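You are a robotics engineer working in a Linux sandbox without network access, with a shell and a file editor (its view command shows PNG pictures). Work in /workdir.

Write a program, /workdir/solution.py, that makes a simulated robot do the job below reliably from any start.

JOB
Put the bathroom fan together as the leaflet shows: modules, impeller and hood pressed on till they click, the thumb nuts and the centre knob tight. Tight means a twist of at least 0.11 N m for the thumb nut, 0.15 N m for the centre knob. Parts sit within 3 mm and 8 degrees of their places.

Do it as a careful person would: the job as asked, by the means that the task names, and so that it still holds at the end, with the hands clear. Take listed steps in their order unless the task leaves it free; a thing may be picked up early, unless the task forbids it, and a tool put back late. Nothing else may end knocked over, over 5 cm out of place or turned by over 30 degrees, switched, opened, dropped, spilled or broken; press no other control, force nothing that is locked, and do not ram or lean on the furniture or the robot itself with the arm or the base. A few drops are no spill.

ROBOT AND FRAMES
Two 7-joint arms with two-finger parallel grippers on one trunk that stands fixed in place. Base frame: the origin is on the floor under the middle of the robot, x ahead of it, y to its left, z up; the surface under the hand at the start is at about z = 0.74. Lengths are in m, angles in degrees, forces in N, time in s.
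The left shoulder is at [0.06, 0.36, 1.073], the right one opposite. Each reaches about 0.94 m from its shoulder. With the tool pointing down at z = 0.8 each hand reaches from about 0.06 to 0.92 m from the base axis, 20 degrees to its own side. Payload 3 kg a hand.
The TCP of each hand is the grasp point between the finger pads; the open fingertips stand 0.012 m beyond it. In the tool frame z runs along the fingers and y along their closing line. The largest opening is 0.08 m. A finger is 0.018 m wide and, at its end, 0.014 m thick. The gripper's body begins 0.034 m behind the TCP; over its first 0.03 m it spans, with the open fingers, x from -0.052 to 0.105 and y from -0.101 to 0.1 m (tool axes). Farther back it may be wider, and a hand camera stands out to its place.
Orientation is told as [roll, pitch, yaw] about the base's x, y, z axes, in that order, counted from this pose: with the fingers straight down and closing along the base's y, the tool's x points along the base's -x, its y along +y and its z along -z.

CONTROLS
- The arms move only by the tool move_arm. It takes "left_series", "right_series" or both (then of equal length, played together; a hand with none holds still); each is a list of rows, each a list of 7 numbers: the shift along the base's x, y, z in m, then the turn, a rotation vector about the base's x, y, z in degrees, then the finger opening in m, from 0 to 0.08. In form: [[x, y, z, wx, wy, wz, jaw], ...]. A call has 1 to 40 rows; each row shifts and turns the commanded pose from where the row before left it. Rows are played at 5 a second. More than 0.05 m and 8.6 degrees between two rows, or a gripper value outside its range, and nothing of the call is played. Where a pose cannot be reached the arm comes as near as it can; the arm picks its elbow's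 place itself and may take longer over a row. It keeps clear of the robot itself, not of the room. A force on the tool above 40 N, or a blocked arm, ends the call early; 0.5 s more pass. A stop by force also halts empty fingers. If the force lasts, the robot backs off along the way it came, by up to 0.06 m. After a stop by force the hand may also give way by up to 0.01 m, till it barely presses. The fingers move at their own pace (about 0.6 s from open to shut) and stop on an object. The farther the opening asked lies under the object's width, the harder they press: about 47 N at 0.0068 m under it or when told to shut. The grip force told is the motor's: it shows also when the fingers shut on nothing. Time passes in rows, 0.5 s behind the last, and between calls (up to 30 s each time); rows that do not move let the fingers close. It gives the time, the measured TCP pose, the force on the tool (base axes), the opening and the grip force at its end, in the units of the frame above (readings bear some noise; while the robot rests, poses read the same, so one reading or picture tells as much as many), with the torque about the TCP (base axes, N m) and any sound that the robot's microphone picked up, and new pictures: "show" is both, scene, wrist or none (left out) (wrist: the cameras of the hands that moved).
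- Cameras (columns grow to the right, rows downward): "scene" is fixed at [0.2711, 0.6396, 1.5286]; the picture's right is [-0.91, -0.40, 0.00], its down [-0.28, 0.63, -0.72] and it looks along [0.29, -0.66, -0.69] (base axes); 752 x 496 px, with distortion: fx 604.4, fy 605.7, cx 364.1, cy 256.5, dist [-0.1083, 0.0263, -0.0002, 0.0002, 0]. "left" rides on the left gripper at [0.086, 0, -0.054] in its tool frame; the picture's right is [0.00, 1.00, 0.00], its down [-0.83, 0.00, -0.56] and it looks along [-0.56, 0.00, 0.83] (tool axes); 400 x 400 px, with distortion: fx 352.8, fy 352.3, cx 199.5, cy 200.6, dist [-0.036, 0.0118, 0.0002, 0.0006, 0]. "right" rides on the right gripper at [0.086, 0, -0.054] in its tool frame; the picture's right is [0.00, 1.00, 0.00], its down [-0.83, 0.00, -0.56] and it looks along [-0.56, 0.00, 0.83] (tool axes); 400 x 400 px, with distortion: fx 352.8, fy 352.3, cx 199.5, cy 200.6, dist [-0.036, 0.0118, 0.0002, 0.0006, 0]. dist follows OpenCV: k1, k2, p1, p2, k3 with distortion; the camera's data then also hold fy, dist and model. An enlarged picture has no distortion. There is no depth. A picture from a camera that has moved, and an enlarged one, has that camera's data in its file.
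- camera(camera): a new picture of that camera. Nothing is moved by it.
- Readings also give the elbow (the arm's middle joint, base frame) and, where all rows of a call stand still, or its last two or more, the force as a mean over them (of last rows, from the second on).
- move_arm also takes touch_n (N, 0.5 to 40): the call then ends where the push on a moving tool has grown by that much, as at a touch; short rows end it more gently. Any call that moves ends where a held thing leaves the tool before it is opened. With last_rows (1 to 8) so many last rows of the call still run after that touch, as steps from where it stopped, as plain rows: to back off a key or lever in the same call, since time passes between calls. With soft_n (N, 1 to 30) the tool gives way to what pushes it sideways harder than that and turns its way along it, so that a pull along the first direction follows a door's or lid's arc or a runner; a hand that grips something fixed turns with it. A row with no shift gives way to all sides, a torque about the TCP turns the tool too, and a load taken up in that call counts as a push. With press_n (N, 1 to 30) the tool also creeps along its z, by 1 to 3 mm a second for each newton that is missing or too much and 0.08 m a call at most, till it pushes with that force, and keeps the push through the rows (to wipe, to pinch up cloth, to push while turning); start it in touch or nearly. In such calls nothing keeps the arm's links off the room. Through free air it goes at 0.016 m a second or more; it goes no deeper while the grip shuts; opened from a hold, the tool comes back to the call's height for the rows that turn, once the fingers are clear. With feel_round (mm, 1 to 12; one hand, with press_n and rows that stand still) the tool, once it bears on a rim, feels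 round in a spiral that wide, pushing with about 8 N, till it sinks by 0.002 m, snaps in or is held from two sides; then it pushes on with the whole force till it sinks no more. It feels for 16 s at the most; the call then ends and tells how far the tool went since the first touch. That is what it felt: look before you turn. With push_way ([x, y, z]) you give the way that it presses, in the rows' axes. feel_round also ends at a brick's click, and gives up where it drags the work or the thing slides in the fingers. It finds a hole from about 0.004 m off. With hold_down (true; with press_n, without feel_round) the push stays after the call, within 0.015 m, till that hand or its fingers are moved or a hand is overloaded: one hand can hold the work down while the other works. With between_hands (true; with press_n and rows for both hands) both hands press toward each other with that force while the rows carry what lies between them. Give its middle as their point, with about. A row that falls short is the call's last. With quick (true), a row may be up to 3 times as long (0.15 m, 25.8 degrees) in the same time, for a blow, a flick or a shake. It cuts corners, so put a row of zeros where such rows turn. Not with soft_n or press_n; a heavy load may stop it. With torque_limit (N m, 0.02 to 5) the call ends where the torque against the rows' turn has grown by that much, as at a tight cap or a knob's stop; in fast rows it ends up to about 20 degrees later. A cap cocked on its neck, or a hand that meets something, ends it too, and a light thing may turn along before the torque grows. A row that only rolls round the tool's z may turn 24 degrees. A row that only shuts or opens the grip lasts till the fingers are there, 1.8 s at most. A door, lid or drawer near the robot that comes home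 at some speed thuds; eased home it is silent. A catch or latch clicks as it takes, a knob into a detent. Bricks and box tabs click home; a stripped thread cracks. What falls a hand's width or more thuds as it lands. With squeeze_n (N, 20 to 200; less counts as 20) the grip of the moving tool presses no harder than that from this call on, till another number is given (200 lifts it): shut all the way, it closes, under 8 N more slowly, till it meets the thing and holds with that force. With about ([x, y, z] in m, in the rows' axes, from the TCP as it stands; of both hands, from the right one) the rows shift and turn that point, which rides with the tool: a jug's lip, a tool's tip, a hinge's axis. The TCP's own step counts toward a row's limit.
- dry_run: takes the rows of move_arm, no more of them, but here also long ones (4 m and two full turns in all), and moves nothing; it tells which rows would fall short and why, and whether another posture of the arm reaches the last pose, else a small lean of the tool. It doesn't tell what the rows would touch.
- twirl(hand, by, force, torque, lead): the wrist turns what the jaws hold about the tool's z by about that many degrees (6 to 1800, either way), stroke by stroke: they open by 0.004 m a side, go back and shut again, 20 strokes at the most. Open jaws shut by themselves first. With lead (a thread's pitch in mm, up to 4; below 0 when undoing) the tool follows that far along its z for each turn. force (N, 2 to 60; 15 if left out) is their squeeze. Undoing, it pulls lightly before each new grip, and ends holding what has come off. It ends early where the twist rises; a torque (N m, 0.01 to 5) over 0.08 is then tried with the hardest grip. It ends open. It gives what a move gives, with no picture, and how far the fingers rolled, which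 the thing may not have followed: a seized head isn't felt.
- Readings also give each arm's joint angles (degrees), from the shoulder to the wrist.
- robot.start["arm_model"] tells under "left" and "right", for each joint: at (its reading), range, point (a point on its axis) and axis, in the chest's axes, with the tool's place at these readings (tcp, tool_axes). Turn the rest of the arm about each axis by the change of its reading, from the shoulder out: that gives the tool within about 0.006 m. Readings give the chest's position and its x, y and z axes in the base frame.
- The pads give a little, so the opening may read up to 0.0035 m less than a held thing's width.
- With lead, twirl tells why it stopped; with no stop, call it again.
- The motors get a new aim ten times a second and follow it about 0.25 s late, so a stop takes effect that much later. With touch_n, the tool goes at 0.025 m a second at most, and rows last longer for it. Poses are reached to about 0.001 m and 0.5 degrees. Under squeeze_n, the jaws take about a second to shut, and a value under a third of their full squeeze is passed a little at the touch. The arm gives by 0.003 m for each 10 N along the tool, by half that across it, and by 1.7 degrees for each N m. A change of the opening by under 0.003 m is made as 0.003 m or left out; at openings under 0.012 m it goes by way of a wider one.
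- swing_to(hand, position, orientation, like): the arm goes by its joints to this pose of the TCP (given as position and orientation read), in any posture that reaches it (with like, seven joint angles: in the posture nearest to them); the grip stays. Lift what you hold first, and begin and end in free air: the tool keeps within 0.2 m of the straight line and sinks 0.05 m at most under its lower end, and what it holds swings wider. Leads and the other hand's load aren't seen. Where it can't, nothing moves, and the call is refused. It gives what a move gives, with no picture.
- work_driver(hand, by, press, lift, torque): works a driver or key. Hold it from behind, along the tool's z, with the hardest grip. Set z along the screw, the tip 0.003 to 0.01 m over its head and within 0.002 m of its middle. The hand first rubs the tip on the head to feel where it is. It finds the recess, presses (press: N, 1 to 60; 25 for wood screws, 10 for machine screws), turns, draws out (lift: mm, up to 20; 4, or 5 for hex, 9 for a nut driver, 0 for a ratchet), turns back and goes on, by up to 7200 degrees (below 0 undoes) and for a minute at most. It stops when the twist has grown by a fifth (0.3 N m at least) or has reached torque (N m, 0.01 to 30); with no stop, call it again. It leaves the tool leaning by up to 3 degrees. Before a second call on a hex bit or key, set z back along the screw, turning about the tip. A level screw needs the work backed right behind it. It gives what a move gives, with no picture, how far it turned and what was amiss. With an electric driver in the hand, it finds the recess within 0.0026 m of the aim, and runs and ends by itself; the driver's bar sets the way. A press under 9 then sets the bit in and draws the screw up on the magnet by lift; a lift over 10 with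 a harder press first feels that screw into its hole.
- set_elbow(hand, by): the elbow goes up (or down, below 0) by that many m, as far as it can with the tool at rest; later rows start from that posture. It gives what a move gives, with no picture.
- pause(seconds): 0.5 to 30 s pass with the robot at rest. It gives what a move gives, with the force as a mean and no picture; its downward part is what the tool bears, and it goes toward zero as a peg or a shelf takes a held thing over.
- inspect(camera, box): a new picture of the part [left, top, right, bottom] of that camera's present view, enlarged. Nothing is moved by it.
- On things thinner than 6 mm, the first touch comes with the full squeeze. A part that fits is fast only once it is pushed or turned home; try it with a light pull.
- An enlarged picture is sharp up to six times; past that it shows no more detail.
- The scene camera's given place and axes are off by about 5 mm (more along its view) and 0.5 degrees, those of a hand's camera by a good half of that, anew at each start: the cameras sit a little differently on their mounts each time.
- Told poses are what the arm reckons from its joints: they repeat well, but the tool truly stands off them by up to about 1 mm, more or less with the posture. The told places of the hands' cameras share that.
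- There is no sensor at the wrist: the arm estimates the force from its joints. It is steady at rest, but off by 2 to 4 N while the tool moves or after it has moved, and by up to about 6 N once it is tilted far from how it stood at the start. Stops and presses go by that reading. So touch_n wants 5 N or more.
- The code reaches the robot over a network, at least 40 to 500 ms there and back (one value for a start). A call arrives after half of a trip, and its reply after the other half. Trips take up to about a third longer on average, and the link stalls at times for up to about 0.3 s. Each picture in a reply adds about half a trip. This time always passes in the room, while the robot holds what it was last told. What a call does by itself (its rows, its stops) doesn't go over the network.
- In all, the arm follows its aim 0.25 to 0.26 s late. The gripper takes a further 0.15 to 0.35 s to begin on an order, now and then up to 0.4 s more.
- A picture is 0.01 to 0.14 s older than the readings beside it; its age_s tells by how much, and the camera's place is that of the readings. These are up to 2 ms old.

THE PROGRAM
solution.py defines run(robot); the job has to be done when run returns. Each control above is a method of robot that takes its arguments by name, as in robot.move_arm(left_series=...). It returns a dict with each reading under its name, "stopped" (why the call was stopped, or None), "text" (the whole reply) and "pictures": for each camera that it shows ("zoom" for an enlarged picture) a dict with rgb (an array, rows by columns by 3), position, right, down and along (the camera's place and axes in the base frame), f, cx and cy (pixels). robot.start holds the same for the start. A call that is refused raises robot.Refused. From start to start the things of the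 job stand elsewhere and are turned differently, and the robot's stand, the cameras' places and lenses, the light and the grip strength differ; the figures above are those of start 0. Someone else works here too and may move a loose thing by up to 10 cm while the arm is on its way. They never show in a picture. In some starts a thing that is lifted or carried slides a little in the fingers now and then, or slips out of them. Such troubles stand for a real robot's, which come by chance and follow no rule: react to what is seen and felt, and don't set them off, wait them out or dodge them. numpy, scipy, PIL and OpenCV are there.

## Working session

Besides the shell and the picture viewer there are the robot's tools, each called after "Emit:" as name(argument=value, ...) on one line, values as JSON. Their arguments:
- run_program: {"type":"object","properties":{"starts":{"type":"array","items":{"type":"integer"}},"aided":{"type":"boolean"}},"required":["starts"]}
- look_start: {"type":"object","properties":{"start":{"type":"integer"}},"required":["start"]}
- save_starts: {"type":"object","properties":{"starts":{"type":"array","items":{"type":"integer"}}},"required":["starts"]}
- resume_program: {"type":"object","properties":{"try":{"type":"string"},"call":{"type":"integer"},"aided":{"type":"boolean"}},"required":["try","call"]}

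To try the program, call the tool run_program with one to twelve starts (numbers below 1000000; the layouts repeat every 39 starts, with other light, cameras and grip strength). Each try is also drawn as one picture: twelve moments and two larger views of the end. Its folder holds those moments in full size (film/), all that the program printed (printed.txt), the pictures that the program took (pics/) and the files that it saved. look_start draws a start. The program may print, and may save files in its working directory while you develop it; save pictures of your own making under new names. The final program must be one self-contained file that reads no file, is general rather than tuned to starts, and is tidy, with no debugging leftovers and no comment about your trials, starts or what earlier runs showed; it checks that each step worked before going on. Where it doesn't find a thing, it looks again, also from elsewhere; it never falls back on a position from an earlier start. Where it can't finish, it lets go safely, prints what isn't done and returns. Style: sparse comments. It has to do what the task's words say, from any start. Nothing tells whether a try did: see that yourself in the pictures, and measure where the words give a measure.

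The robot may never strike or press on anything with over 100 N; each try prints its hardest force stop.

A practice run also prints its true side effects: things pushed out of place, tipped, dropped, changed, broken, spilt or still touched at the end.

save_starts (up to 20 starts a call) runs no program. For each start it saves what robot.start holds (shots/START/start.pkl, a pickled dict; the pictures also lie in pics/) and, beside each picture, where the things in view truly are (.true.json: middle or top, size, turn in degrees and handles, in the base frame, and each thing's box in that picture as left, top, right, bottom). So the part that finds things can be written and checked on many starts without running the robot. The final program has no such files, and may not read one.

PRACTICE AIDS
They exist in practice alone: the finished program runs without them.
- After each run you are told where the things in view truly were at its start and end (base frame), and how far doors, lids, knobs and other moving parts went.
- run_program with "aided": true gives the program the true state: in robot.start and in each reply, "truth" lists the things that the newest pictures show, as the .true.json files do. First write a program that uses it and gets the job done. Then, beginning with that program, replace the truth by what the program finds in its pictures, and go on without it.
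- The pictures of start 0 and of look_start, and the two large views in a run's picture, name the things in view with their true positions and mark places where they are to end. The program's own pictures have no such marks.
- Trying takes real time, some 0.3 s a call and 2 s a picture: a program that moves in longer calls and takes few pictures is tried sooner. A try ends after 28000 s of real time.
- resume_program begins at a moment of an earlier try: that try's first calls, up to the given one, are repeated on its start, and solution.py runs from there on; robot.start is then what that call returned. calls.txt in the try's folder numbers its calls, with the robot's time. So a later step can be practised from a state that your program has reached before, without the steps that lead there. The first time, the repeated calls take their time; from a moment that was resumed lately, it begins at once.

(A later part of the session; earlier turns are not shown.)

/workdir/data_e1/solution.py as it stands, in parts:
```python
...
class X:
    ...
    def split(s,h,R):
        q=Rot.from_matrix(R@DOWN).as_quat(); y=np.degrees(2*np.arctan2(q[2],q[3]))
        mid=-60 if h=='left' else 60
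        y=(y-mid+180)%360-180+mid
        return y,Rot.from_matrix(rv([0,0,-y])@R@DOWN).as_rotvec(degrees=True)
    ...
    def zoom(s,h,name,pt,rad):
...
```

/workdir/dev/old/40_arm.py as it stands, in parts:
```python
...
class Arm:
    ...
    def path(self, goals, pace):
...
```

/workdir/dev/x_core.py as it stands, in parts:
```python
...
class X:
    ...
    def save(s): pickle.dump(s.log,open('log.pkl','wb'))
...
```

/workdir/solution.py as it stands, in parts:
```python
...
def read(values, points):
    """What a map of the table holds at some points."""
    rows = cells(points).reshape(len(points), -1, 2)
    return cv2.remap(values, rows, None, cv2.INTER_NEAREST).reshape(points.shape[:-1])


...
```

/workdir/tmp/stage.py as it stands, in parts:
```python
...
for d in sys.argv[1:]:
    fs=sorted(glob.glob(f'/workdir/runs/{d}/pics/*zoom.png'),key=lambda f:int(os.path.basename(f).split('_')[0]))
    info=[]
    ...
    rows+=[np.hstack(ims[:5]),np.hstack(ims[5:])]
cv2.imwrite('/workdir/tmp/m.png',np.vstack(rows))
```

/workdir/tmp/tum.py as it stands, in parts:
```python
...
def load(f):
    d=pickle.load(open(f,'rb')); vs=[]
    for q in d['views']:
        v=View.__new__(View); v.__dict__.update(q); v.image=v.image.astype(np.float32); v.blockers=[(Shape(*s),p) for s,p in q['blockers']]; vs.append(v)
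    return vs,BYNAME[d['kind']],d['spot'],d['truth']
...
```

View /workdir/tmp/m_inner.png

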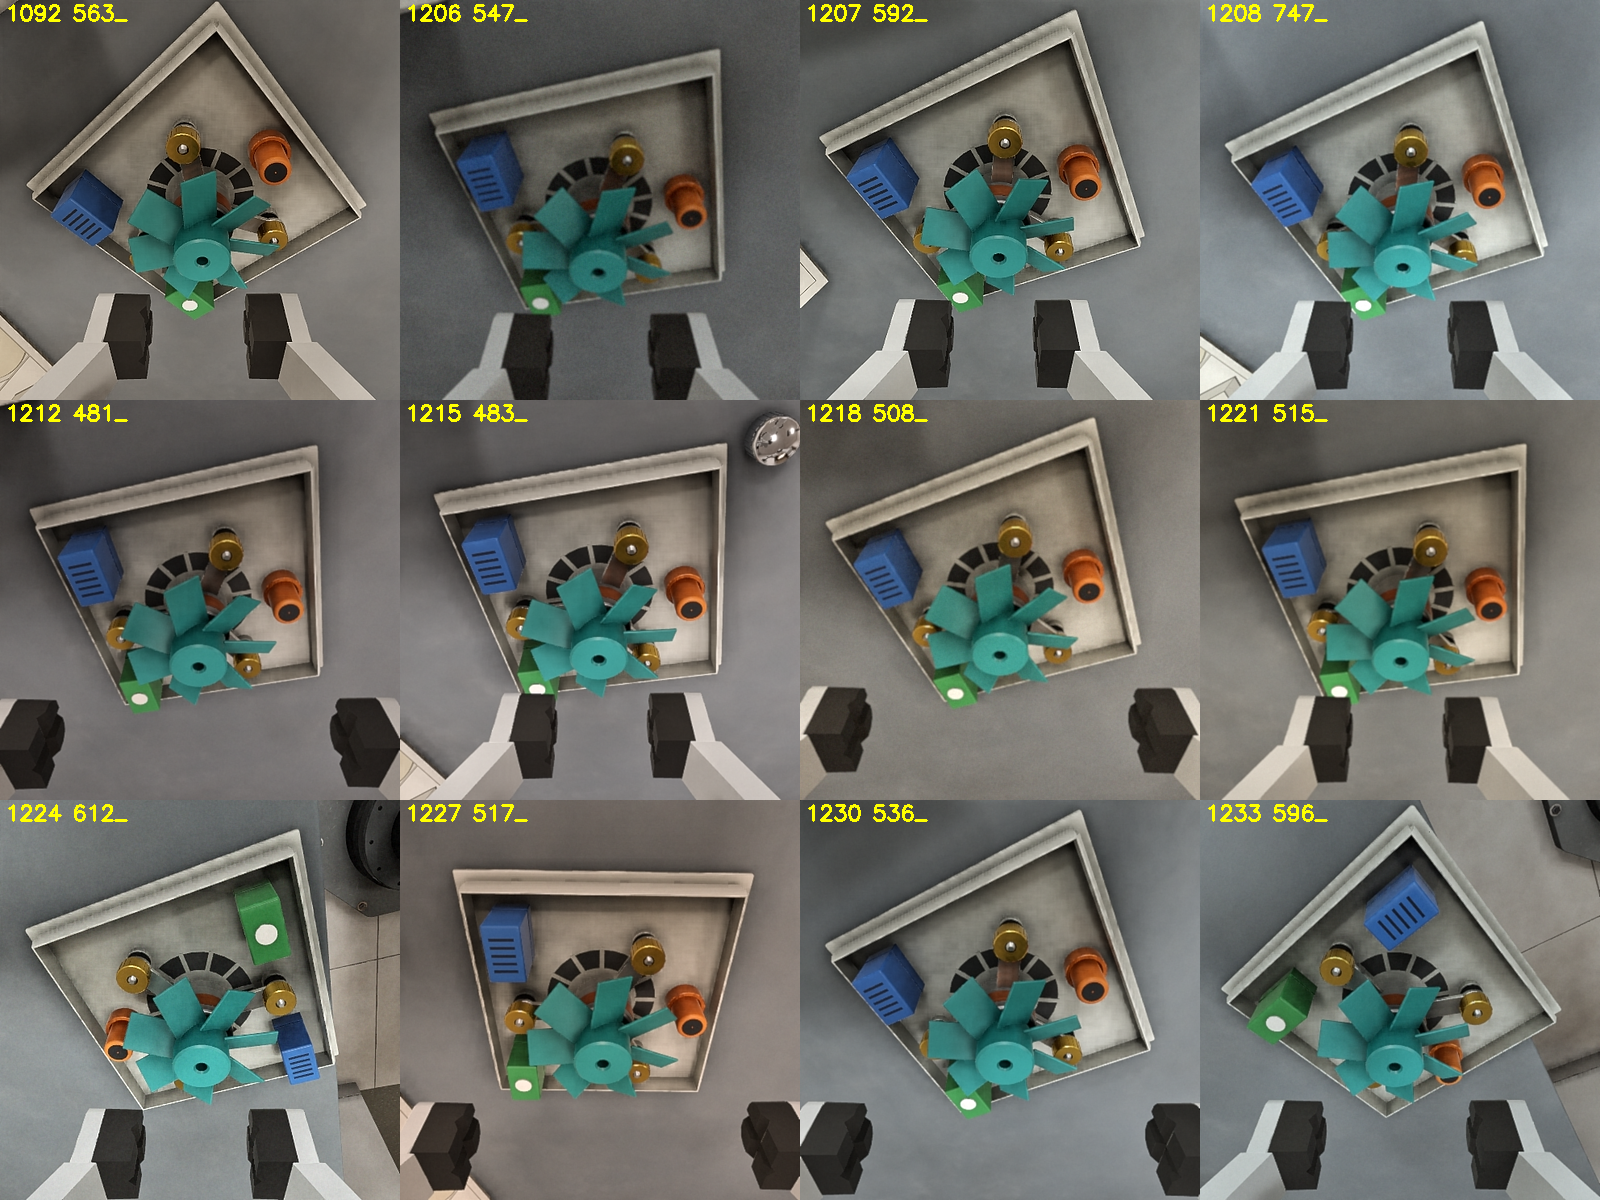

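View /workdir/tmp/m_stage.png

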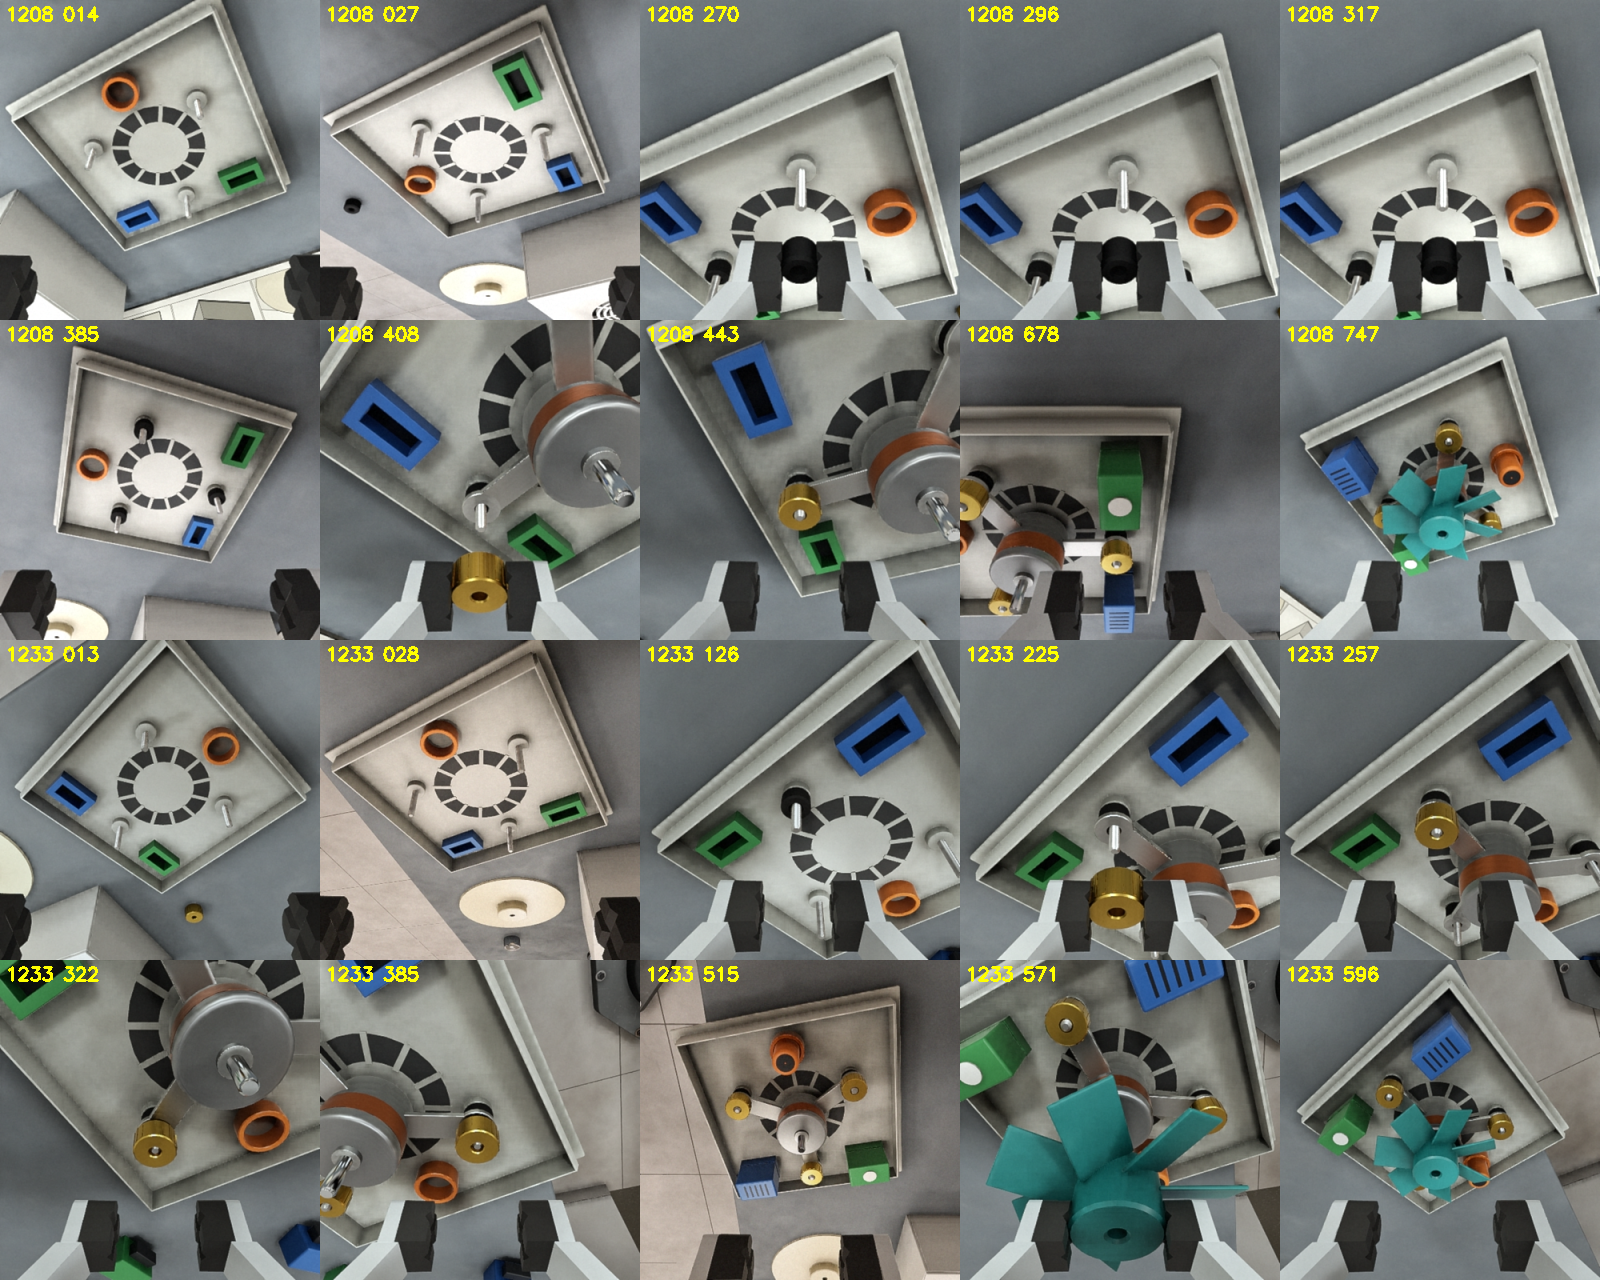

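```bash
cd /workdir; cat > tmp/matv.py <<'E'
import cv2,glob,json,sys,os,numpy as np
ims=[]
for s in sys.argv[1:]:
    d=sorted(glob.glob(f'/workdir/runs/06[678]_start{s}'))[-1]; best=None
    for f in sorted(glob.glob(d+'/pics/*zoom.png'),key=lambda f:-int(os.path.basename(f).split('_')[0])):
        im=cv2.imread(f).astype(float)+1; j=json.load(open(f[:-3]+'json'))
        r=np.log(im[...,0]/im[...,2]); white=np.median(r[im.sum(2)>np.percentile(im.sum(2),92)])
        if j['f']*400/im.shape[0]<520 and ((r>white+0.22)&(im.sum(2)>330)).mean()>0.07 and (im.sum(2)>500).mean()>0.15: best=cv2.imread(f); break
    im=cv2.resize(best,(300,300),interpolation=cv2.INTER_AREA) if best is not None else np.zeros((300,300,3),np.uint8)
    cv2.putText(im,s+' '+f.split('/')[-1][:3],(5,20),0,.6,(0,255,255),2); ims.append(im)
ims+=[ims[0]*0]*(-len(ims)%5)
cv2.imwrite('/workdir/tmp/m.png',np.vstack([np.hstack(ims[i:i+5]) for i in range(0,len(ims),5)]))
E
python3 tmp/matv.py 1092 1218 1221 1233 1138 1144 1147 1150 1165 1175 1196 1202 1205
cmp solution.py runs/068_start1233/solution.py && cmp solution.py runs/066_start1132/solution.py && echo same; head -22 solution.py; grep -n "#" solution.py | grep -v -- "-----" | cut -c1-150; python3 -m pyflakes solution.py 2>&1 | head
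for p in "left the tool|slipped" "did not close" "does not go on" "out of reach"; do echo "$p: tries $(grep -l -E "$p" runs/06[678]_*/printed.txt | wc -l) events $(cat runs/06[678]_*/printed.txt | grep -c -E "$p")"; done; grep -l "the fan is together" runs/06[678]_*/printed.txt | wc -l
```

```text
same
"""Puts the bathroom fan together.

Lengths are in mm and angles in degrees, in the base frame with z counted from the table top.
Poses are 4 x 4 matrices.
"""
import itertools
import re
from collections import namedtuple
from contextlib import suppress
from copy import copy
from dataclasses import dataclass, replace

import cv2
import numpy as np
from numpy.linalg import inv, norm
from scipy.spatial import ConvexHull
from scipy.spatial.transform import Rotation

TABLE = np.array([0.0, 0.0, 740.0])
X, Y, Z = np.eye(3)


144:# An edge model has one row per sample: point, tangent, outward direction, the normals of the two
145:# faces that meet there (equal for a marking), and the colour by which inside exceeds outside.
297:# Tones are logarithms of brightness, red over blue and green over both, relative to the table,
298:# followed by how much each may vary.
310:    patches: tuple           # the height at which they are seen, then rings: inner and outer radius, tone
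311:    period: int = 0          # the turn after which it is the same again; 0 if round
313:    grip: float = 0.0        # height of the TCP on it
314:    widths: tuple = ()       # where it is held, along its x, y and z
316:    soft: bool = False       # goes oval in the grip
318:    tumbles: int = 20        # how far a fall may tip it; 90 if it is the same either way up
624:        # A shift along the line of sight changes nothing, so a sheet of shifts across it stands for the whole box.
662:STRETCH = 712.0     # the farthest that the wrist gets from the shoulder
663:SWING = 150.0       # how far the hand turns either way from the middle of its range
787:        # The readings scatter about the commanded pose, so half the difference is taken for drift.
1034:# How much wider than a thing the fingers open, how much of their safety margin is given up,
1035:# and how far aside of and above their best place they may hold it.
1129:        # Landmarks are sought before the calibration, when they may seem to stand higher or lower than they do.
1241:        # Before the calibration, one ring of the hood's grille may have been taken for another.
1345:            # The picture shows well only what lies across the line of sight. What slides, slides down.
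1381:            # A squat part falls flat by itself from over half way.
1387:        # It is moved as it lies, to where it can be taken better.
1437:    entry: float            # where it may first touch
1439:    play: float = 3.0       # how far above home it rests once it has gone in
1441:    touch: float = 7.0      # N with which it is felt in
1442:    twist: float = 0.0      # N m that it has to bear once it is tight
1443:    base: Kind = PLATE      # what it is lined up with
1660:        # A part that has clicked or is on its thread is never pulled off again.
1693:        # The pads may slide over the ribs before they bite.
python3.13: No module named pyflakes
left the tool|slipped: tries 16 events 22
did not close: tries 2 events 2
does not go on: tries 1 events 2
out of reach: tries 2 events 3
36
```

View /workdir/tmp/m.png

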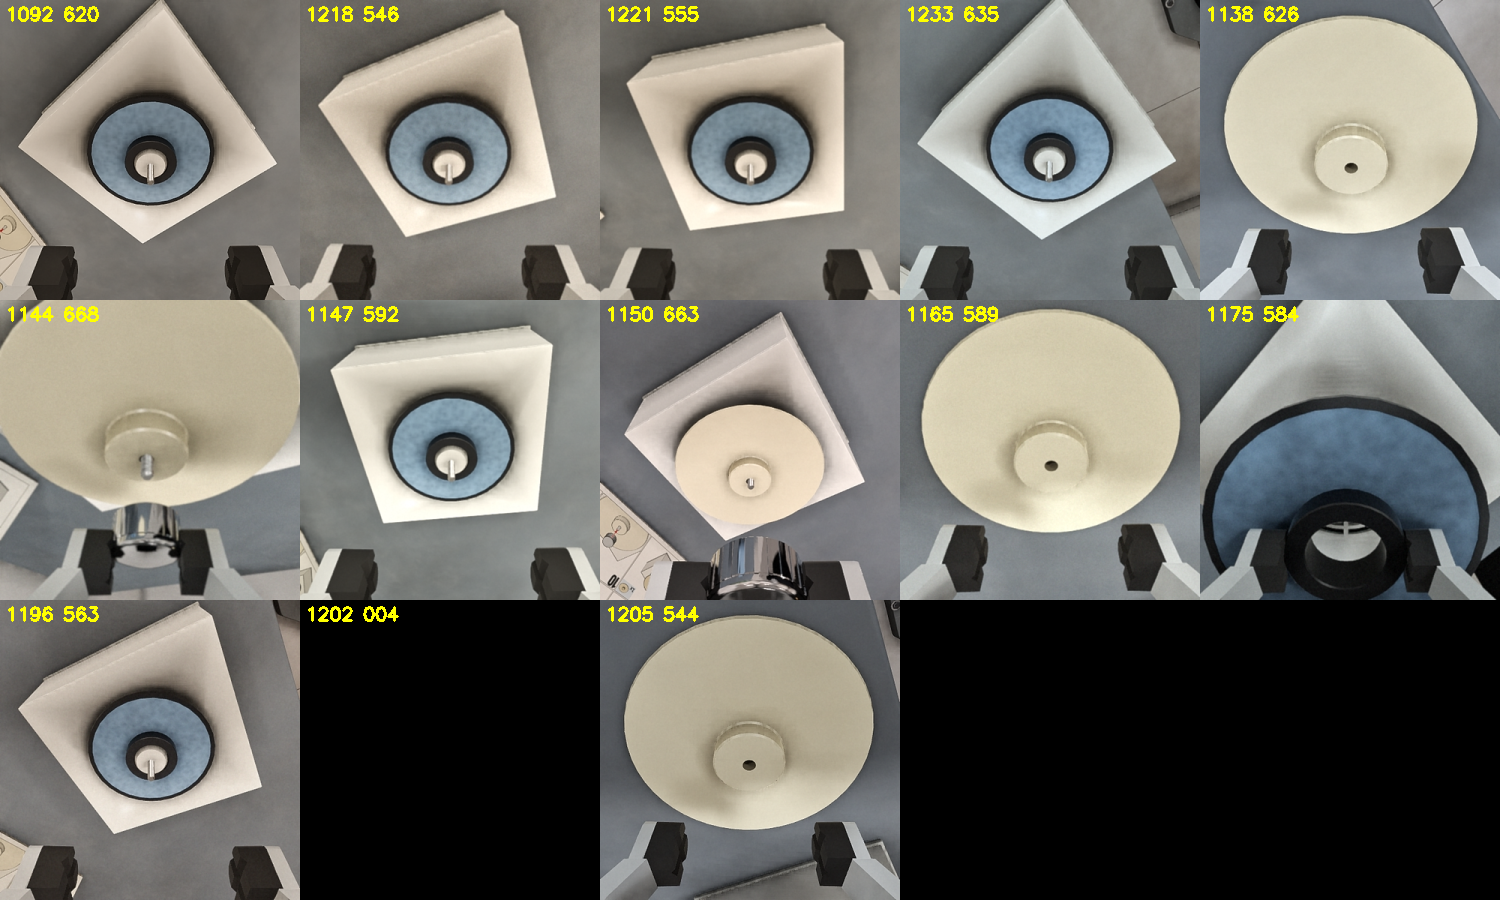

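```bash
cd /workdir; ls; wc -l solution.py; md5sum solution.py; python3 -c "import ast;ast.parse(open('solution.py').read());print('ok')"; ls -d */ | head -30; ls -d */*06[678]* 2>/dev/null | head -60
```

```text
__pycache__
data_e1
data_e2
dev
mont.py
pics
runs
shots
solution.py
start0
tmp
truth.pkl
1794 solution.py
6ef125277f9dea5f1d075f08b3010154  solution.py
ok
__pycache__/
data_e1/
data_e2/
dev/
pics/
runs/
shots/
start0/
tmp/
runs/066_start1132
runs/066_start1135
runs/066_start1138
runs/066_start1141
runs/066_start1144
runs/066_start1147
runs/066_start1150
runs/066_start1153
runs/066_start1156
runs/066_start1159
runs/066_start1162
runs/066_start1165
runs/067_start1172
runs/067_start1175
runs/067_start1178
runs/067_start1181
runs/067_start1184
runs/067_start1187
runs/067_start1190
runs/067_start1193
runs/067_start1196
runs/067_start1199
runs/067_start1202
runs/067_start1205
runs/068_start1092
runs/068_start1206
runs/068_start1207
runs/068_start1208
runs/068_start1212
runs/068_start1215
runs/068_start1218
runs/068_start1221
runs/068_start1224
runs/068_start1227
runs/068_start1230
runs/068_start1233
```

```bash
cd /workdir; ls runs/066_start1138; ls runs/066_start1138/pics | tail -30; tail -30 runs/066_start1138/printed.txt; tail -70 runs/066_start1138/calls.txt | cut -c1-170
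```

```text
calls.txt
film
film.png
pics
printed.txt
solution.py
650_zoom.json
650_zoom.png
651_zoom.json
651_zoom.png
655_zoom.json
655_zoom.png
656_zoom.json
656_zoom.png
665_zoom.json
665_zoom.png
666_zoom.json
666_zoom.png
670_zoom.json
670_zoom.png
677_zoom.json
677_zoom.png
679_zoom.json
679_zoom.png
681_zoom.json
681_zoom.png
688_zoom.json
688_zoom.png
694_zoom.json
694_zoom.png
701_zoom.json
701_zoom.png
723_zoom.json
723_zoom.png
724_zoom.json
724_zoom.png
the fan is together
600 1496.4 s move_arm
601 1499.6 s move_arm
602 1501.3 s move_arm
603 1501.5 s inspect
604 1501.8 s inspect
605 1502.8 s move_arm
606 1505.9 s move_arm
607 1506.8 s move_arm
608 1507.7 s move_arm
609 1508.5 s move_arm
610 1509.4 s move_arm
611 1511.0 s move_arm
612 1512.1 s move_arm
613 1512.2 s inspect
614 1512.5 s inspect
615 1518.2 s move_arm
616 1523.7 s move_arm
617 1523.8 s inspect
618 1526.2 s move_arm
619 1597.5 s twirl
620 1598.3 s move_arm
621 1599.4 s move_arm
622 1601.5 s move_arm
623 1601.7 s inspect
624 1604.8 s move_arm
625 1604.9 s inspect
626 1608.0 s move_arm
627 1608.2 s inspect
628 1610.6 s move_arm
629 1682.6 s twirl
630 1683.4 s move_arm
631 1685.7 s move_arm
632 1687.8 s move_arm
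633 1688.0 s inspect
634 1690.3 s move_arm
635 1752.7 s twirl
636 1753.6 s move_arm
637 1755.1 s move_arm
638 1757.2 s move_arm
639 1757.3 s inspect
640 1759.7 s move_arm
641 1809.3 s twirl
642 1810.1 s move_arm
643 1811.0 s move_arm
644 1812.7 s move_arm
645 1812.9 s inspect
646 1815.2 s move_arm
647 1816.1 s move_arm
648 1816.9 s move_arm
649 1817.8 s move_arm
650 1819.1 s move_arm
651 1820.0 s move_arm
652 1820.9 s move_arm
653 1821.8 s move_arm
654 1822.6 s move_arm
655 1823.5 s move_arm
656 1824.4 s move_arm
657 1825.3 s move_arm
658 1826.1 s move_arm
659 1827.0 s move_arm
660 1827.8 s move_arm
661 1828.8 s move_arm
662 1829.7 s move_arm
663 1830.5 s move_arm
664 1831.4 s move_arm
665 1832.7 s move_arm
666 1833.8 s move_arm
667 1833.9 s inspect
668 1834.2 s inspect
669 1839.6 s move_arm
```

```bash
cd /workdir; grep -n "^def \|^class \|    def " solution.py | tail -70; grep -n -i "mat\b" solution.py | head -60
```

```text
996:def clutches(thing):
1008:def plainest(kind, pose):
1020:def raised(thing, angle):
1027:def turns(pose, kind):
1041:class Bench:
1044:    def __init__(self, robot):
1050:    def all_of(self, kind):
1053:    def others(self, *but):
1056:    def arm_for(self, point):
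1059:    def use(self, arm):
1064:    def park(self):
1069:    def travel(self, goal):
1082:    def rise(self, by=60):
1087:    def look(self, point=None, radius=None, *but):
1093:    def look_at(self, thing, margin):
1096:    def viewpoints(self, point, distance, tilts):
1104:    def overlook(self, point, distance):
1110:    def walk_round(self, poses, count, swing):
1116:    def see(self, thing, reach=8, least=0.45):
1126:    def identify(self, kind, spot, reach=22):
1141:    def missing(self, kinds):
1144:    def scan(self, kinds):
1156:    def leads(self, kind, relief):
1164:    def rummage(self, kind):
1177:    def examine(self, kind, spot, relief):
1190:    def find_leaflet(self, view):
1200:    def gather(self, kinds, fallen=False):
1216:    def seek(self, thing):
1225:    def calibrate(self, plate):
1233:    def survey(self):
1249:    def plan(self, thing, goals, extra=0.0, most_tilt=60, cramp=0, holds=grasps):
1273:    def open_places(self, thing, rest, towards, avoid=()):
1293:    def take_hold(self, plan):
1320:    def see_load(self):
1357:    def let_go(self):
1364:    def put_down(self, goal):
1375:    def plan_ferry(self, thing, towards, avoid):
1398:    def draw_in(self, thing, by=70):
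1419:    def ferry(self, thing, towards, avoid=()):
1433:class Seat:
1451:def leaflet_order():
1466:class Job(Bench):
1467:    def __init__(self, robot):
1472:    def plate(self):
1475:    def goal(self, seat):
1482:    def fan(self):
1487:    def move_fan(self, change):
1491:    def locate(self, least=0.75):
1509:    def approach(self, pose):
1517:    def work_spot(self):
1540:    def plan_slide(self, step):
1554:    def slide(self, step):
1572:    def make_room(self):
1585:    def fetch(self, seat):
1605:    def insert(self, seat, spin):
1608:        def hand(z):
1638:    def sits(self, seat, above):
1649:    def start_over(self, seat):
1655:    def install(self, seat):
1669:    def straddle(self, seat):
1675:        def hand(above):
1682:    def tighten(self, seat):
1701:    def screw(self, seat):
1720:    def leads(self, kind, relief):
1726:    def release(self):
1740:    def recover(self):
1751:    def persist(self, step):
1768:    def assemble(self):
1773:    def withdraw(self):
1785:def run(robot):
351:MAT = Kind("filter mat", Shape(drum(60, 0, 4.2, n=24), drum(24, 4, 15)),
378:KINDS = (*LANDMARKS, DISC, MAT, IMPELLER, TIMER, HUMIDITY, CAPACITOR, NUT, BUSH, MOTOR, KNOB)
1461:            Seat(MAT, middle, 126, 82, base=HOOD),
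```

```bash
cd /workdir; sed -n 1430,1794p solution.py; tail -62 runs/066_start1138/calls.txt | head -0; tail -60 runs/066_start1138/calls.txt >/dev/null; wc -l runs/066_start1138/calls.txt
```

```text
# ---------------------------------------------------------------- the job

@dataclass(eq=False)
class Seat:
    """Where a part goes on the back plate. The heights are those of its underside."""
    kind: Kind
    at: tuple
    entry: float            # where it may first touch
    home: float
    play: float = 3.0       # how far above home it rests once it has gone in
    clicks: bool = False
    touch: float = 7.0      # N with which it is felt in
    twist: float = 0.0      # N m that it has to bear once it is tight
    base: Kind = PLATE      # what it is lined up with
    part: Thing = None
    done: bool = False


SEARCH = np.vstack([0 * X, 0 * X, 1.3 * spoke([0, 180, 60, 240, 120, 300]), 2.3 * spoke([30, 210, 150, 330])])


def leaflet_order():
    middle = (0, 0)
    return [*(Seat(BUSH, stud[:2], 37, 10) for stud in STUDS),
            Seat(MOTOR, middle, 27, 9),
            *(Seat(NUT, stud[:2], 37, 23, 7.5, twist=0.11) for stud in STUDS),
            Seat(HUMIDITY, SOCKETS[HUMIDITY.name], 14, 5, 7.5, True, touch=14),
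            Seat(TIMER, SOCKETS[TIMER.name], 14, 5, 7.5, True, touch=14),
            Seat(CAPACITOR, SOCKETS[CAPACITOR.name], 16, 4),
            Seat(IMPELLER, middle, 67, 48, 6, True, base=MOTOR),
            Seat(HOOD, middle, 20, 4, 6, True),
            Seat(MAT, middle, 126, 82, base=HOOD),
            Seat(DISC, middle, 126, 100, 6, base=HOOD),
            Seat(KNOB, middle, 126, 116.5, 7.5, twist=0.15, base=HOOD)]


class Job(Bench):
    def __init__(self, robot):
        super().__init__(robot)
        self.seats = leaflet_order()

    @property
    def plate(self):
        return self.all_of(PLATE)[0]

    def goal(self, seat):
        base = self.all_of(seat.base)[0].pose
        return flat(*base[:2, 3], 0, heading(base[:3, 0])) @ shift(*seat.at, seat.home)

    # -------- the back plate

    @property
    def fan(self):
        """The back plate and whatever is on it."""
        inside = inv(self.plate.pose)
        return [thing for thing in self.others(self.arm.load) if np.abs(place(inside, thing.middle)[:2]).max() < 85]

    def move_fan(self, change):
        for thing in self.fan:
            thing.pose = change @ thing.pose

    def locate(self, least=0.75):
        """Measures where the fan stands, by its hood once that is on. Tells whether the hand could stay for it."""
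        outside = next((hood for hood in self.all_of(HOOD) if hood.mounted), self.plate)
        before = outside.pose
        stayed = self.see(outside, 6, least)
        if not stayed:
            self.overlook(outside.middle, 370)
        if not stayed and not self.see(outside, 12, 0.7):
            whole = replace(outside.kind, shape=Shape(*(place(inv(before), solid) for solid in solids(self.fan))))
            poses = [spun(before, a, outside.middle) for a in range(-42, 43, 3)]
            found = settle(self.look(outside.middle, 240, *self.fan), whole, poses, 115, 36)
            if found.support < 0.5:
                raise Lost("cannot find the fan")
            outside.pose = found.pose
        change, outside.pose = level(outside.pose, before[2, 3]) @ inv(before), before
        self.move_fan(change)
        return stayed

    def approach(self, pose):
        """Goes to pose(), which depends on where the fan stands, and measures the fan from there if it can."""
        for least in (0.75, 0.45):
            self.travel(pose())
            if self.locate(least):
                return
        self.travel(pose())

    def work_spot(self):
        """The best shift of the plate for reaching it and turning the nuts, and what lies in its way."""
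        pose, steps = self.plate.pose, block(range(-300, 301, 10), range(-250, 251, 10), [0])
        loose = self.others(*self.fan)
        studs, middles = place(pose, STUDS) + steps[:, None], pose[:3, 3] + steps
        sockets = place(pose, [(*at, 0) for at in SOCKETS.values()]) + steps[:, None]
        left, right = (arm.shoulder for arm in self.arms)
        lack = np.max([np.minimum(apart(studs, left), apart(studs, right)).max(1) - 770,
                       apart(sockets, left).max(1) - 810, apart(middles, right) - 780,
                       114 - read(distances(chart(solids(loose)) > 65), studs).min(1)], 0)
        if lack[len(steps) // 2] <= 0:
            return 0 * X, []
        cost = norm(steps, axis=1) / 10 + 2 * excess(lack, -15) + 100 * excess(lack, -4)
        cost += 2 * excess(62, read(self.inland, middles))
        track, crossed = steps[:, None, None] * np.linspace(0, 1, 12)[:, None, None] @ pose[:3, :3], []
        for thing in loose:
            x, y = ((thing.outline - pose[:2, 3]) @ pose[:2, :2]).T
            gaps = np.maximum(np.abs(x - track[..., 0]), np.abs(y - track[..., 1])).min(-1) - 91
            crossed.append(gaps.min(1) < np.minimum(10, gaps[:, 0] - 1))
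            cost += crossed[-1] * (1e6 if thing.kind in LANDMARKS else 35)
        best = cost.argmin()
        return steps[best], [thing for thing, hit in zip(loose, crossed) if hit[best]]

    def plan_slide(self, step):
        """The handiest pinch on the plate's rim for sliding it."""
        pose, fan = self.plate.pose, Relief(self.things)
        rest = Relief(self.others(*self.fan))
        sides = [pose @ turn(z=a) for a in range(0, 360, 90)]
        poses = np.vstack([tilted(place(side, (83.2, along, 8)), heading(side[:3, 1]) + np.r_[0, 180], (-20, 0, 20))
                           for side in sides for along in range(-60, 61, 15)])
        plans = []
        for arm in self.arms:
            cost = fan.costs(arm, poses, 16)
            cost += np.max([rest.costs(arm, shift(*step * part) @ poses, 3) for part in np.linspace(0, 1, 8)], 0)
            plans.append(Plan(cost.min(), self.plate, arm, poses[cost.argmin()], 8, 16, shift(*step)))
        return min(plans, key=lambda plan: plan.cost)

    def slide(self, step):
        plan, planned = self.plan_slide(step), self.plate.pose
        if np.isinf(plan.cost):
            raise Trouble("the back plate cannot be slid")
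        self.use(plan.arm)
        arm = self.arm
        arm.jaw, arm.width = plan.opening, plan.width
        self.travel(shift(z=70) @ plan.grasp)
        if self.locate():
            grasp = self.plate.pose @ inv(planned) @ plan.grasp
            arm.go(shift(z=70) @ grasp, grasp, touch_n=12)
            arm.grip(0, squeeze_n=200)
            start = arm.pose
            arm.play(arm.between(arm.aim, plan.goal @ arm.aim, 12))
            self.move_fan(shift(*(arm.at - start[:3, 3])[:2]))
            self.let_go()
            self.locate()

    def make_room(self):
        for _ in range(12):
            step, in_the_way = self.work_spot()
            if in_the_way:
                corners = self.plate.corners
                self.ferry(in_the_way[0], self.plate.middle + step, [np.vstack([corners, corners + step])])
            elif step.any():
                self.slide(step)
            else:
                return

    # -------- putting parts on

    def fetch(self, seat):
        """Picks up a part for a seat. Gives the turn in which it is to go on."""
        for _ in range(8):
            self.gather([seat.kind], True)
            goal, loose = self.goal(seat), [thing for thing in self.all_of(seat.kind) if not thing.mounted]
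            loose.sort(key=lambda thing: (thing.stands, apart(thing.middle, goal[:3, 3])))
            plans = [self.plan(thing, turns(goal, seat.kind), most_tilt=26) for thing in loose if loose[0].stands]
            if not any(plans):
                self.ferry(loose[0], goal[:3, 3])
                continue
            plan = min(filter(None, plans), key=lambda plan: plan.cost)
            if seat.kind.bulky:
                self.use(plan.arm)
                self.overlook(goal[:3, 3], 260)
                if not self.locate():
                    continue
            if self.take_hold(plan):
                return inv(goal) @ plan.goal
        raise Trouble(f"cannot get hold of the {seat.kind.name}")

    def insert(self, seat, spin):
        arm, thing, gripped = self.arm, self.arm.load, self.arm.hold

        def hand(z):
            return shift(z=z - seat.home) @ self.goal(seat) @ spin @ inv(arm.hold) @ shift(*offset)

        for misses, offset in enumerate(SEARCH):
            if seat.kind.bulky:
                self.travel(hand(seat.entry + 20))
            else:
                self.approach(lambda: hand(seat.entry + 20))
            if not self.see_load() and misses:
                raise Trouble(f"the {thing.kind.name} has slipped")
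            arm.go(hand(seat.entry + 18))
            rest, arm.clicked = arm.force, False
            arm.feel(hand(seat.home - 4), seat.touch)
            if not arm.holding:
                raise Trouble(f"the {thing.kind.name} has slipped out")
            if arm.clicked or thing.pose[2, 3] < seat.home + seat.play:
                break
        else:
            raise Trouble(f"the {thing.kind.name} does not go on")
        if not seat.clicks and (arm.pose @ gripped)[2, 3] > seat.entry - 1.5:
            raise Trouble(f"the {thing.kind.name} has slid too far in the fingers")
        arm.press(46 if seat.clicks else 10, rest)
        if seat.clicks and not arm.clicked:
            raise Trouble(f"the {thing.kind.name} has not clicked")
        if not seat.clicks and (not arm.holding or thing.pose[2, 3] < seat.home - 7):
            raise Trouble(f"the {thing.kind.name} has missed its seat")
        arm.load, seat.part, thing.mounted = None, thing, True
        thing.pose = level(self.goal(seat) @ spin, max(thing.pose[2, 3], seat.home))
        self.let_go()

    def sits(self, seat, above):
        """Measures a part on its seat. Tells whether it is there, and no more than so far above home."""
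        self.locate()
        thing = seat.part
        found = fit([self.look_at(thing, 6)], thing.kind, thing.pose, (0.7, 0.7, 2, 0.3, 0.3, 1), 3.0)
        error = found.pose[:3, 3] - self.goal(seat)[:3, 3]
        if found.support < 0.3 or norm(error[:2]) > 3 or error[2] > above:
            return False
        thing.pose = found.pose
        return True

    def start_over(self, seat):
        thing, seat.part = seat.part, None
        thing.mounted = False
        self.seek(thing)
        raise Trouble(f"the {thing.kind.name} did not sit as it should")

    def install(self, seat):
        if not all(other.done for other in self.seats if other.kind is NUT):
            self.make_room()
        if not seat.part:
            self.insert(seat, self.fetch(seat))
        # A part that has clicked or is on its thread is never pulled off again.
        if not self.sits(seat, seat.play) and not (seat.clicks or seat.twist):
            self.start_over(seat)
        if seat.twist:
            self.screw(seat)
        seat.done = True

    # -------- screwing

    def straddle(self, seat):
        """Brings the open fingers round a nut or knob on its thread."""
        arm, thing = self.arm, seat.part
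        arm.width = thing.kind.widths[0]
        arm.jaw = arm.width + 9

        def hand(above):
            at = (*self.goal(seat)[:2, 3], thing.pose[2, 3] + thing.kind.grip + above)
            return tool(*at, arm.middle_yaw(shift(*at)))

        self.approach(lambda: hand(40))
        arm.go(hand(30), hand(1.5), touch_n=12)

    def tighten(self, seat):
        """Turns on while pressing down, which keeps the fan from turning along. Gives the twist borne."""
        arm, idle, twists = self.arm, [], []
        for _ in range(3):
            arm.roll(-4, 4)
            idle.append(arm.twist)
        rest, arm.clicked = arm.force, False
        arm.grip(0, squeeze_n=200)
        if not arm.holding:
            raise Trouble(f"the fingers did not close on the {seat.kind.name}")
        arm.press(16, rest)
        # The pads may slide over the ribs before they bite.
        while len(twists) < 8 and sum(twists[-2:]) / 2 < seat.twist + 0.17:
            arm.roll(-5, 5)
            twists.append(arm.twist - np.mean(idle))
        arm.play([arm.pose])
        self.let_go()
        return np.convolve(twists, (0.5, 0.5)).max()

    def screw(self, seat):
        thing, tight = seat.part, 0
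        self.use(self.arm_for(thing.middle))
        for _ in range(10):
            self.straddle(seat)
            rolled, seated = self.arm.twirl(800, 0.06)
            if self.arm.gap < self.arm.width - 2:
                self.start_over(seat)
            thing.pose = level(thing.pose, max(seat.home, thing.pose[2, 3] - PITCH * rolled / 360))
            if seated:
                self.straddle(seat)
                if self.tighten(seat) > seat.twist + 0.04:
                    tight += 1
                    if self.sits(seat, 2.5) or tight == 3:
                        return
        raise Trouble(f"the {thing.kind.name} does not get tight")

    # -------- when something has gone wrong

    def leads(self, kind, relief):
        """A part may also have fallen onto its own seat."""
        seat = next(seat for seat in self.seats if not seat.done)
        own = [place(self.goal(seat), (kind.shape.middle + 8) * Z)] if seat.kind is kind else []
        return own + super().leads(kind, relief)

    def release(self):
        """Frees the hand. What it holds is put on the table."""
        arm, thing = self.arm, self.arm.load
        if thing and arm.holding:
            self.rise(40)
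            goals, costs = self.open_places(thing, np.eye(4), self.plate.middle)
            costs += Relief(self.others(thing)).costs(arm, goals @ inv(arm.hold), arm.width + 8)
            self.put_down(goals[costs.argmin()])
            return
        arm.load = None
        arm.grip(min(80, max(arm.jaw, arm.gap + 8)))
        with suppress(Trouble):
            self.rise()

    def recover(self):
        thing = self.arm.load
        self.release()
        if self.arm.wound_up:
            self.park()
        if any(apart(self.arm.at, plate.middle) < 150 for plate in self.all_of(PLATE)):
            with suppress(Lost):
                self.locate()
        if thing:
            self.seek(thing)

    def persist(self, step):
        """Tries a step till it works, with the hand freed in between."""
        patience = 8
        while True:
            if patience % 4 == 0:
                for arm in self.arms:
                    arm.shunned.clear()
            try:
                if patience < 8:
                    self.recover()
                return step()
            except (Trouble, self.arm.robot.Refused) as trouble:
                print(trouble)
                patience -= 4 if isinstance(trouble, Lost) else 1
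                if patience <= 0:
                    raise Trouble("giving up") from trouble

    def assemble(self):
        self.persist(self.survey)
        for seat in self.seats:
            self.persist(lambda: self.install(seat))

    def withdraw(self):
        """Lets go safely, whatever the state, and takes the hand away."""
        with suppress(Trouble):
            if not self.seats[-1].done:
                self.release()
        with suppress(Trouble):
            if self.arm.load:
                self.arm.feel(level(self.arm.aim, 12))
                self.let_go()
            self.park()


def run(robot):
    job = Job(robot)
    try:
        job.assemble()
    except Trouble as trouble:
        print(trouble)
    finally:
        job.withdraw()
    left = [seat.kind.name for seat in job.seats if not seat.done]
    print("not done: " + ", ".join(left) if left else "the fan is together")
669 runs/066_start1138/calls.txt
```

```bash
cd /workdir; for s in 066_start1138 066_start1144 066_start1150 066_start1165 067_start1175 067_start1202 067_start1205; do echo $s; ls runs/$s/pics/*.png | wc -l; ls runs/$s/film; grep -c . runs/$s/calls.txt; done; ls runs/066_start1138/pics/*.png | xargs -n1 basename | tail -50 | tr '\n' ' '; cat runs/066_start1138/pics/724_zoom.json
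```

```text
066_start1138
211
00_0s.png
01_39s.png
02_77s.png
03_123s.png
04_179s.png
05_252s.png
06_443s.png
07_772s.png
08_1166s.png
09_1366s.png
10_1598s.png
11_1840s.png
669
066_start1144
226
00_0s.png
01_42s.png
02_66s.png
03_111s.png
04_171s.png
05_245s.png
06_306s.png
07_689s.png
08_1019s.png
09_1343s.png
10_1493s.png
11_1850s.png
678
066_start1150
230
00_0s.png
01_38s.png
02_75s.png
03_123s.png
04_179s.png
05_252s.png
06_315s.png
07_666s.png
08_1082s.png
09_1334s.png
10_1572s.png
11_1804s.png
674
066_start1165
174
00_0s.png
01_38s.png
02_63s.png
03_108s.png
04_162s.png
05_235s.png
06_292s.png
07_587s.png
08_960s.png
09_1268s.png
10_1434s.png
11_1653s.png
620
067_start1175
208
00_0s.png
01_46s.png
02_75s.png
03_124s.png
04_176s.png
05_253s.png
06_313s.png
07_581s.png
08_967s.png
09_1276s.png
10_1465s.png
11_1650s.png
621
067_start1202
179
00_0s.png
01_44s.png
02_70s.png
03_106s.png
04_153s.png
05_218s.png
06_279s.png
07_512s.png
08_899s.png
09_1224s.png
10_1363s.png
11_1610s.png
596
067_start1205
187
00_0s.png
01_33s.png
02_78s.png
03_102s.png
04_146s.png
05_182s.png
06_325s.png
07_560s.png
08_938s.png
09_1158s.png
10_1559s.png
11_1731s.png
621
548_zoom.png 559_zoom.png 560_zoom.png 563_zoom.png 565_zoom.png 569_zoom.png 582_zoom.png 583_zoom.png 585_zoom.png 587_zoom.png 591_zoom.png 600_zoom.png 601_zoom.png 603_zoom.png 605_zoom.png 607_zoom.png 608_zoom.png 609_zoom.png 610_zoom.png 611_zoom.png 612_zoom.png 613_zoom.png 614_zoom.png 615_zoom.png 617_zoom.png 619_zoom.png 622_zoom.png 624_zoom.png 626_zoom.png 630_zoom.png 638_zoom.png 639_zoom.png 641_zoom.png 645_zoom.png 646_zoom.png 650_zoom.png 651_zoom.png 655_zoom.png 656_zoom.png 665_zoom.png 666_zoom.png 670_zoom.png 677_zoom.png 679_zoom.png 681_zoom.png 688_zoom.png 694_zoom.png 701_zoom.png 723_zoom.png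 724_zoom.png {"position": [0.7345, 0.0887, 0.9906], "right": [0.8183, -0.5747, 0.0101], "down": [-0.4815, -0.6757, 0.5582], "along": [-0.314, -0.4616, -0.8297], "f": 1434.9, "cx": 193.8, "cy": 136.9, "age_s": 0.101}
```

```bash
cd /workdir; cat > tmp/matsheet.py <<'E'
import glob,json,os,numpy as np
from PIL import Image,ImageDraw
R="066_start1138 066_start1144 066_start1150 066_start1165 067_start1175 067_start1202 067_start1205".split()
W=90
sheet=Image.new("RGB",(W*22,W*2*len(R)),"white")
d=ImageDraw.Draw(sheet)
for r,s in enumerate(R):
    fs=sorted(glob.glob(f"runs/{s}/pics/*_zoom.png"),key=lambda f:int(os.path.basename(f).split("_")[0]))[-52:-8]
    for i,f in enumerate(fs):
        im=Image.open(f).convert("RGB"); im.thumbnail((W,W))
        x,y=(i%22)*W,(2*r+i//22)*W
        sheet.paste(im,(x,y)); d.text((x+2,y+2),(s[-4:]+" " if i==0 else "")+os.path.basename(f)[:3],fill=(255,0,0))
sheet.save("tmp/matsheet.png")
E
python3 tmp/matsheet.py
```

```text
(no output)
```

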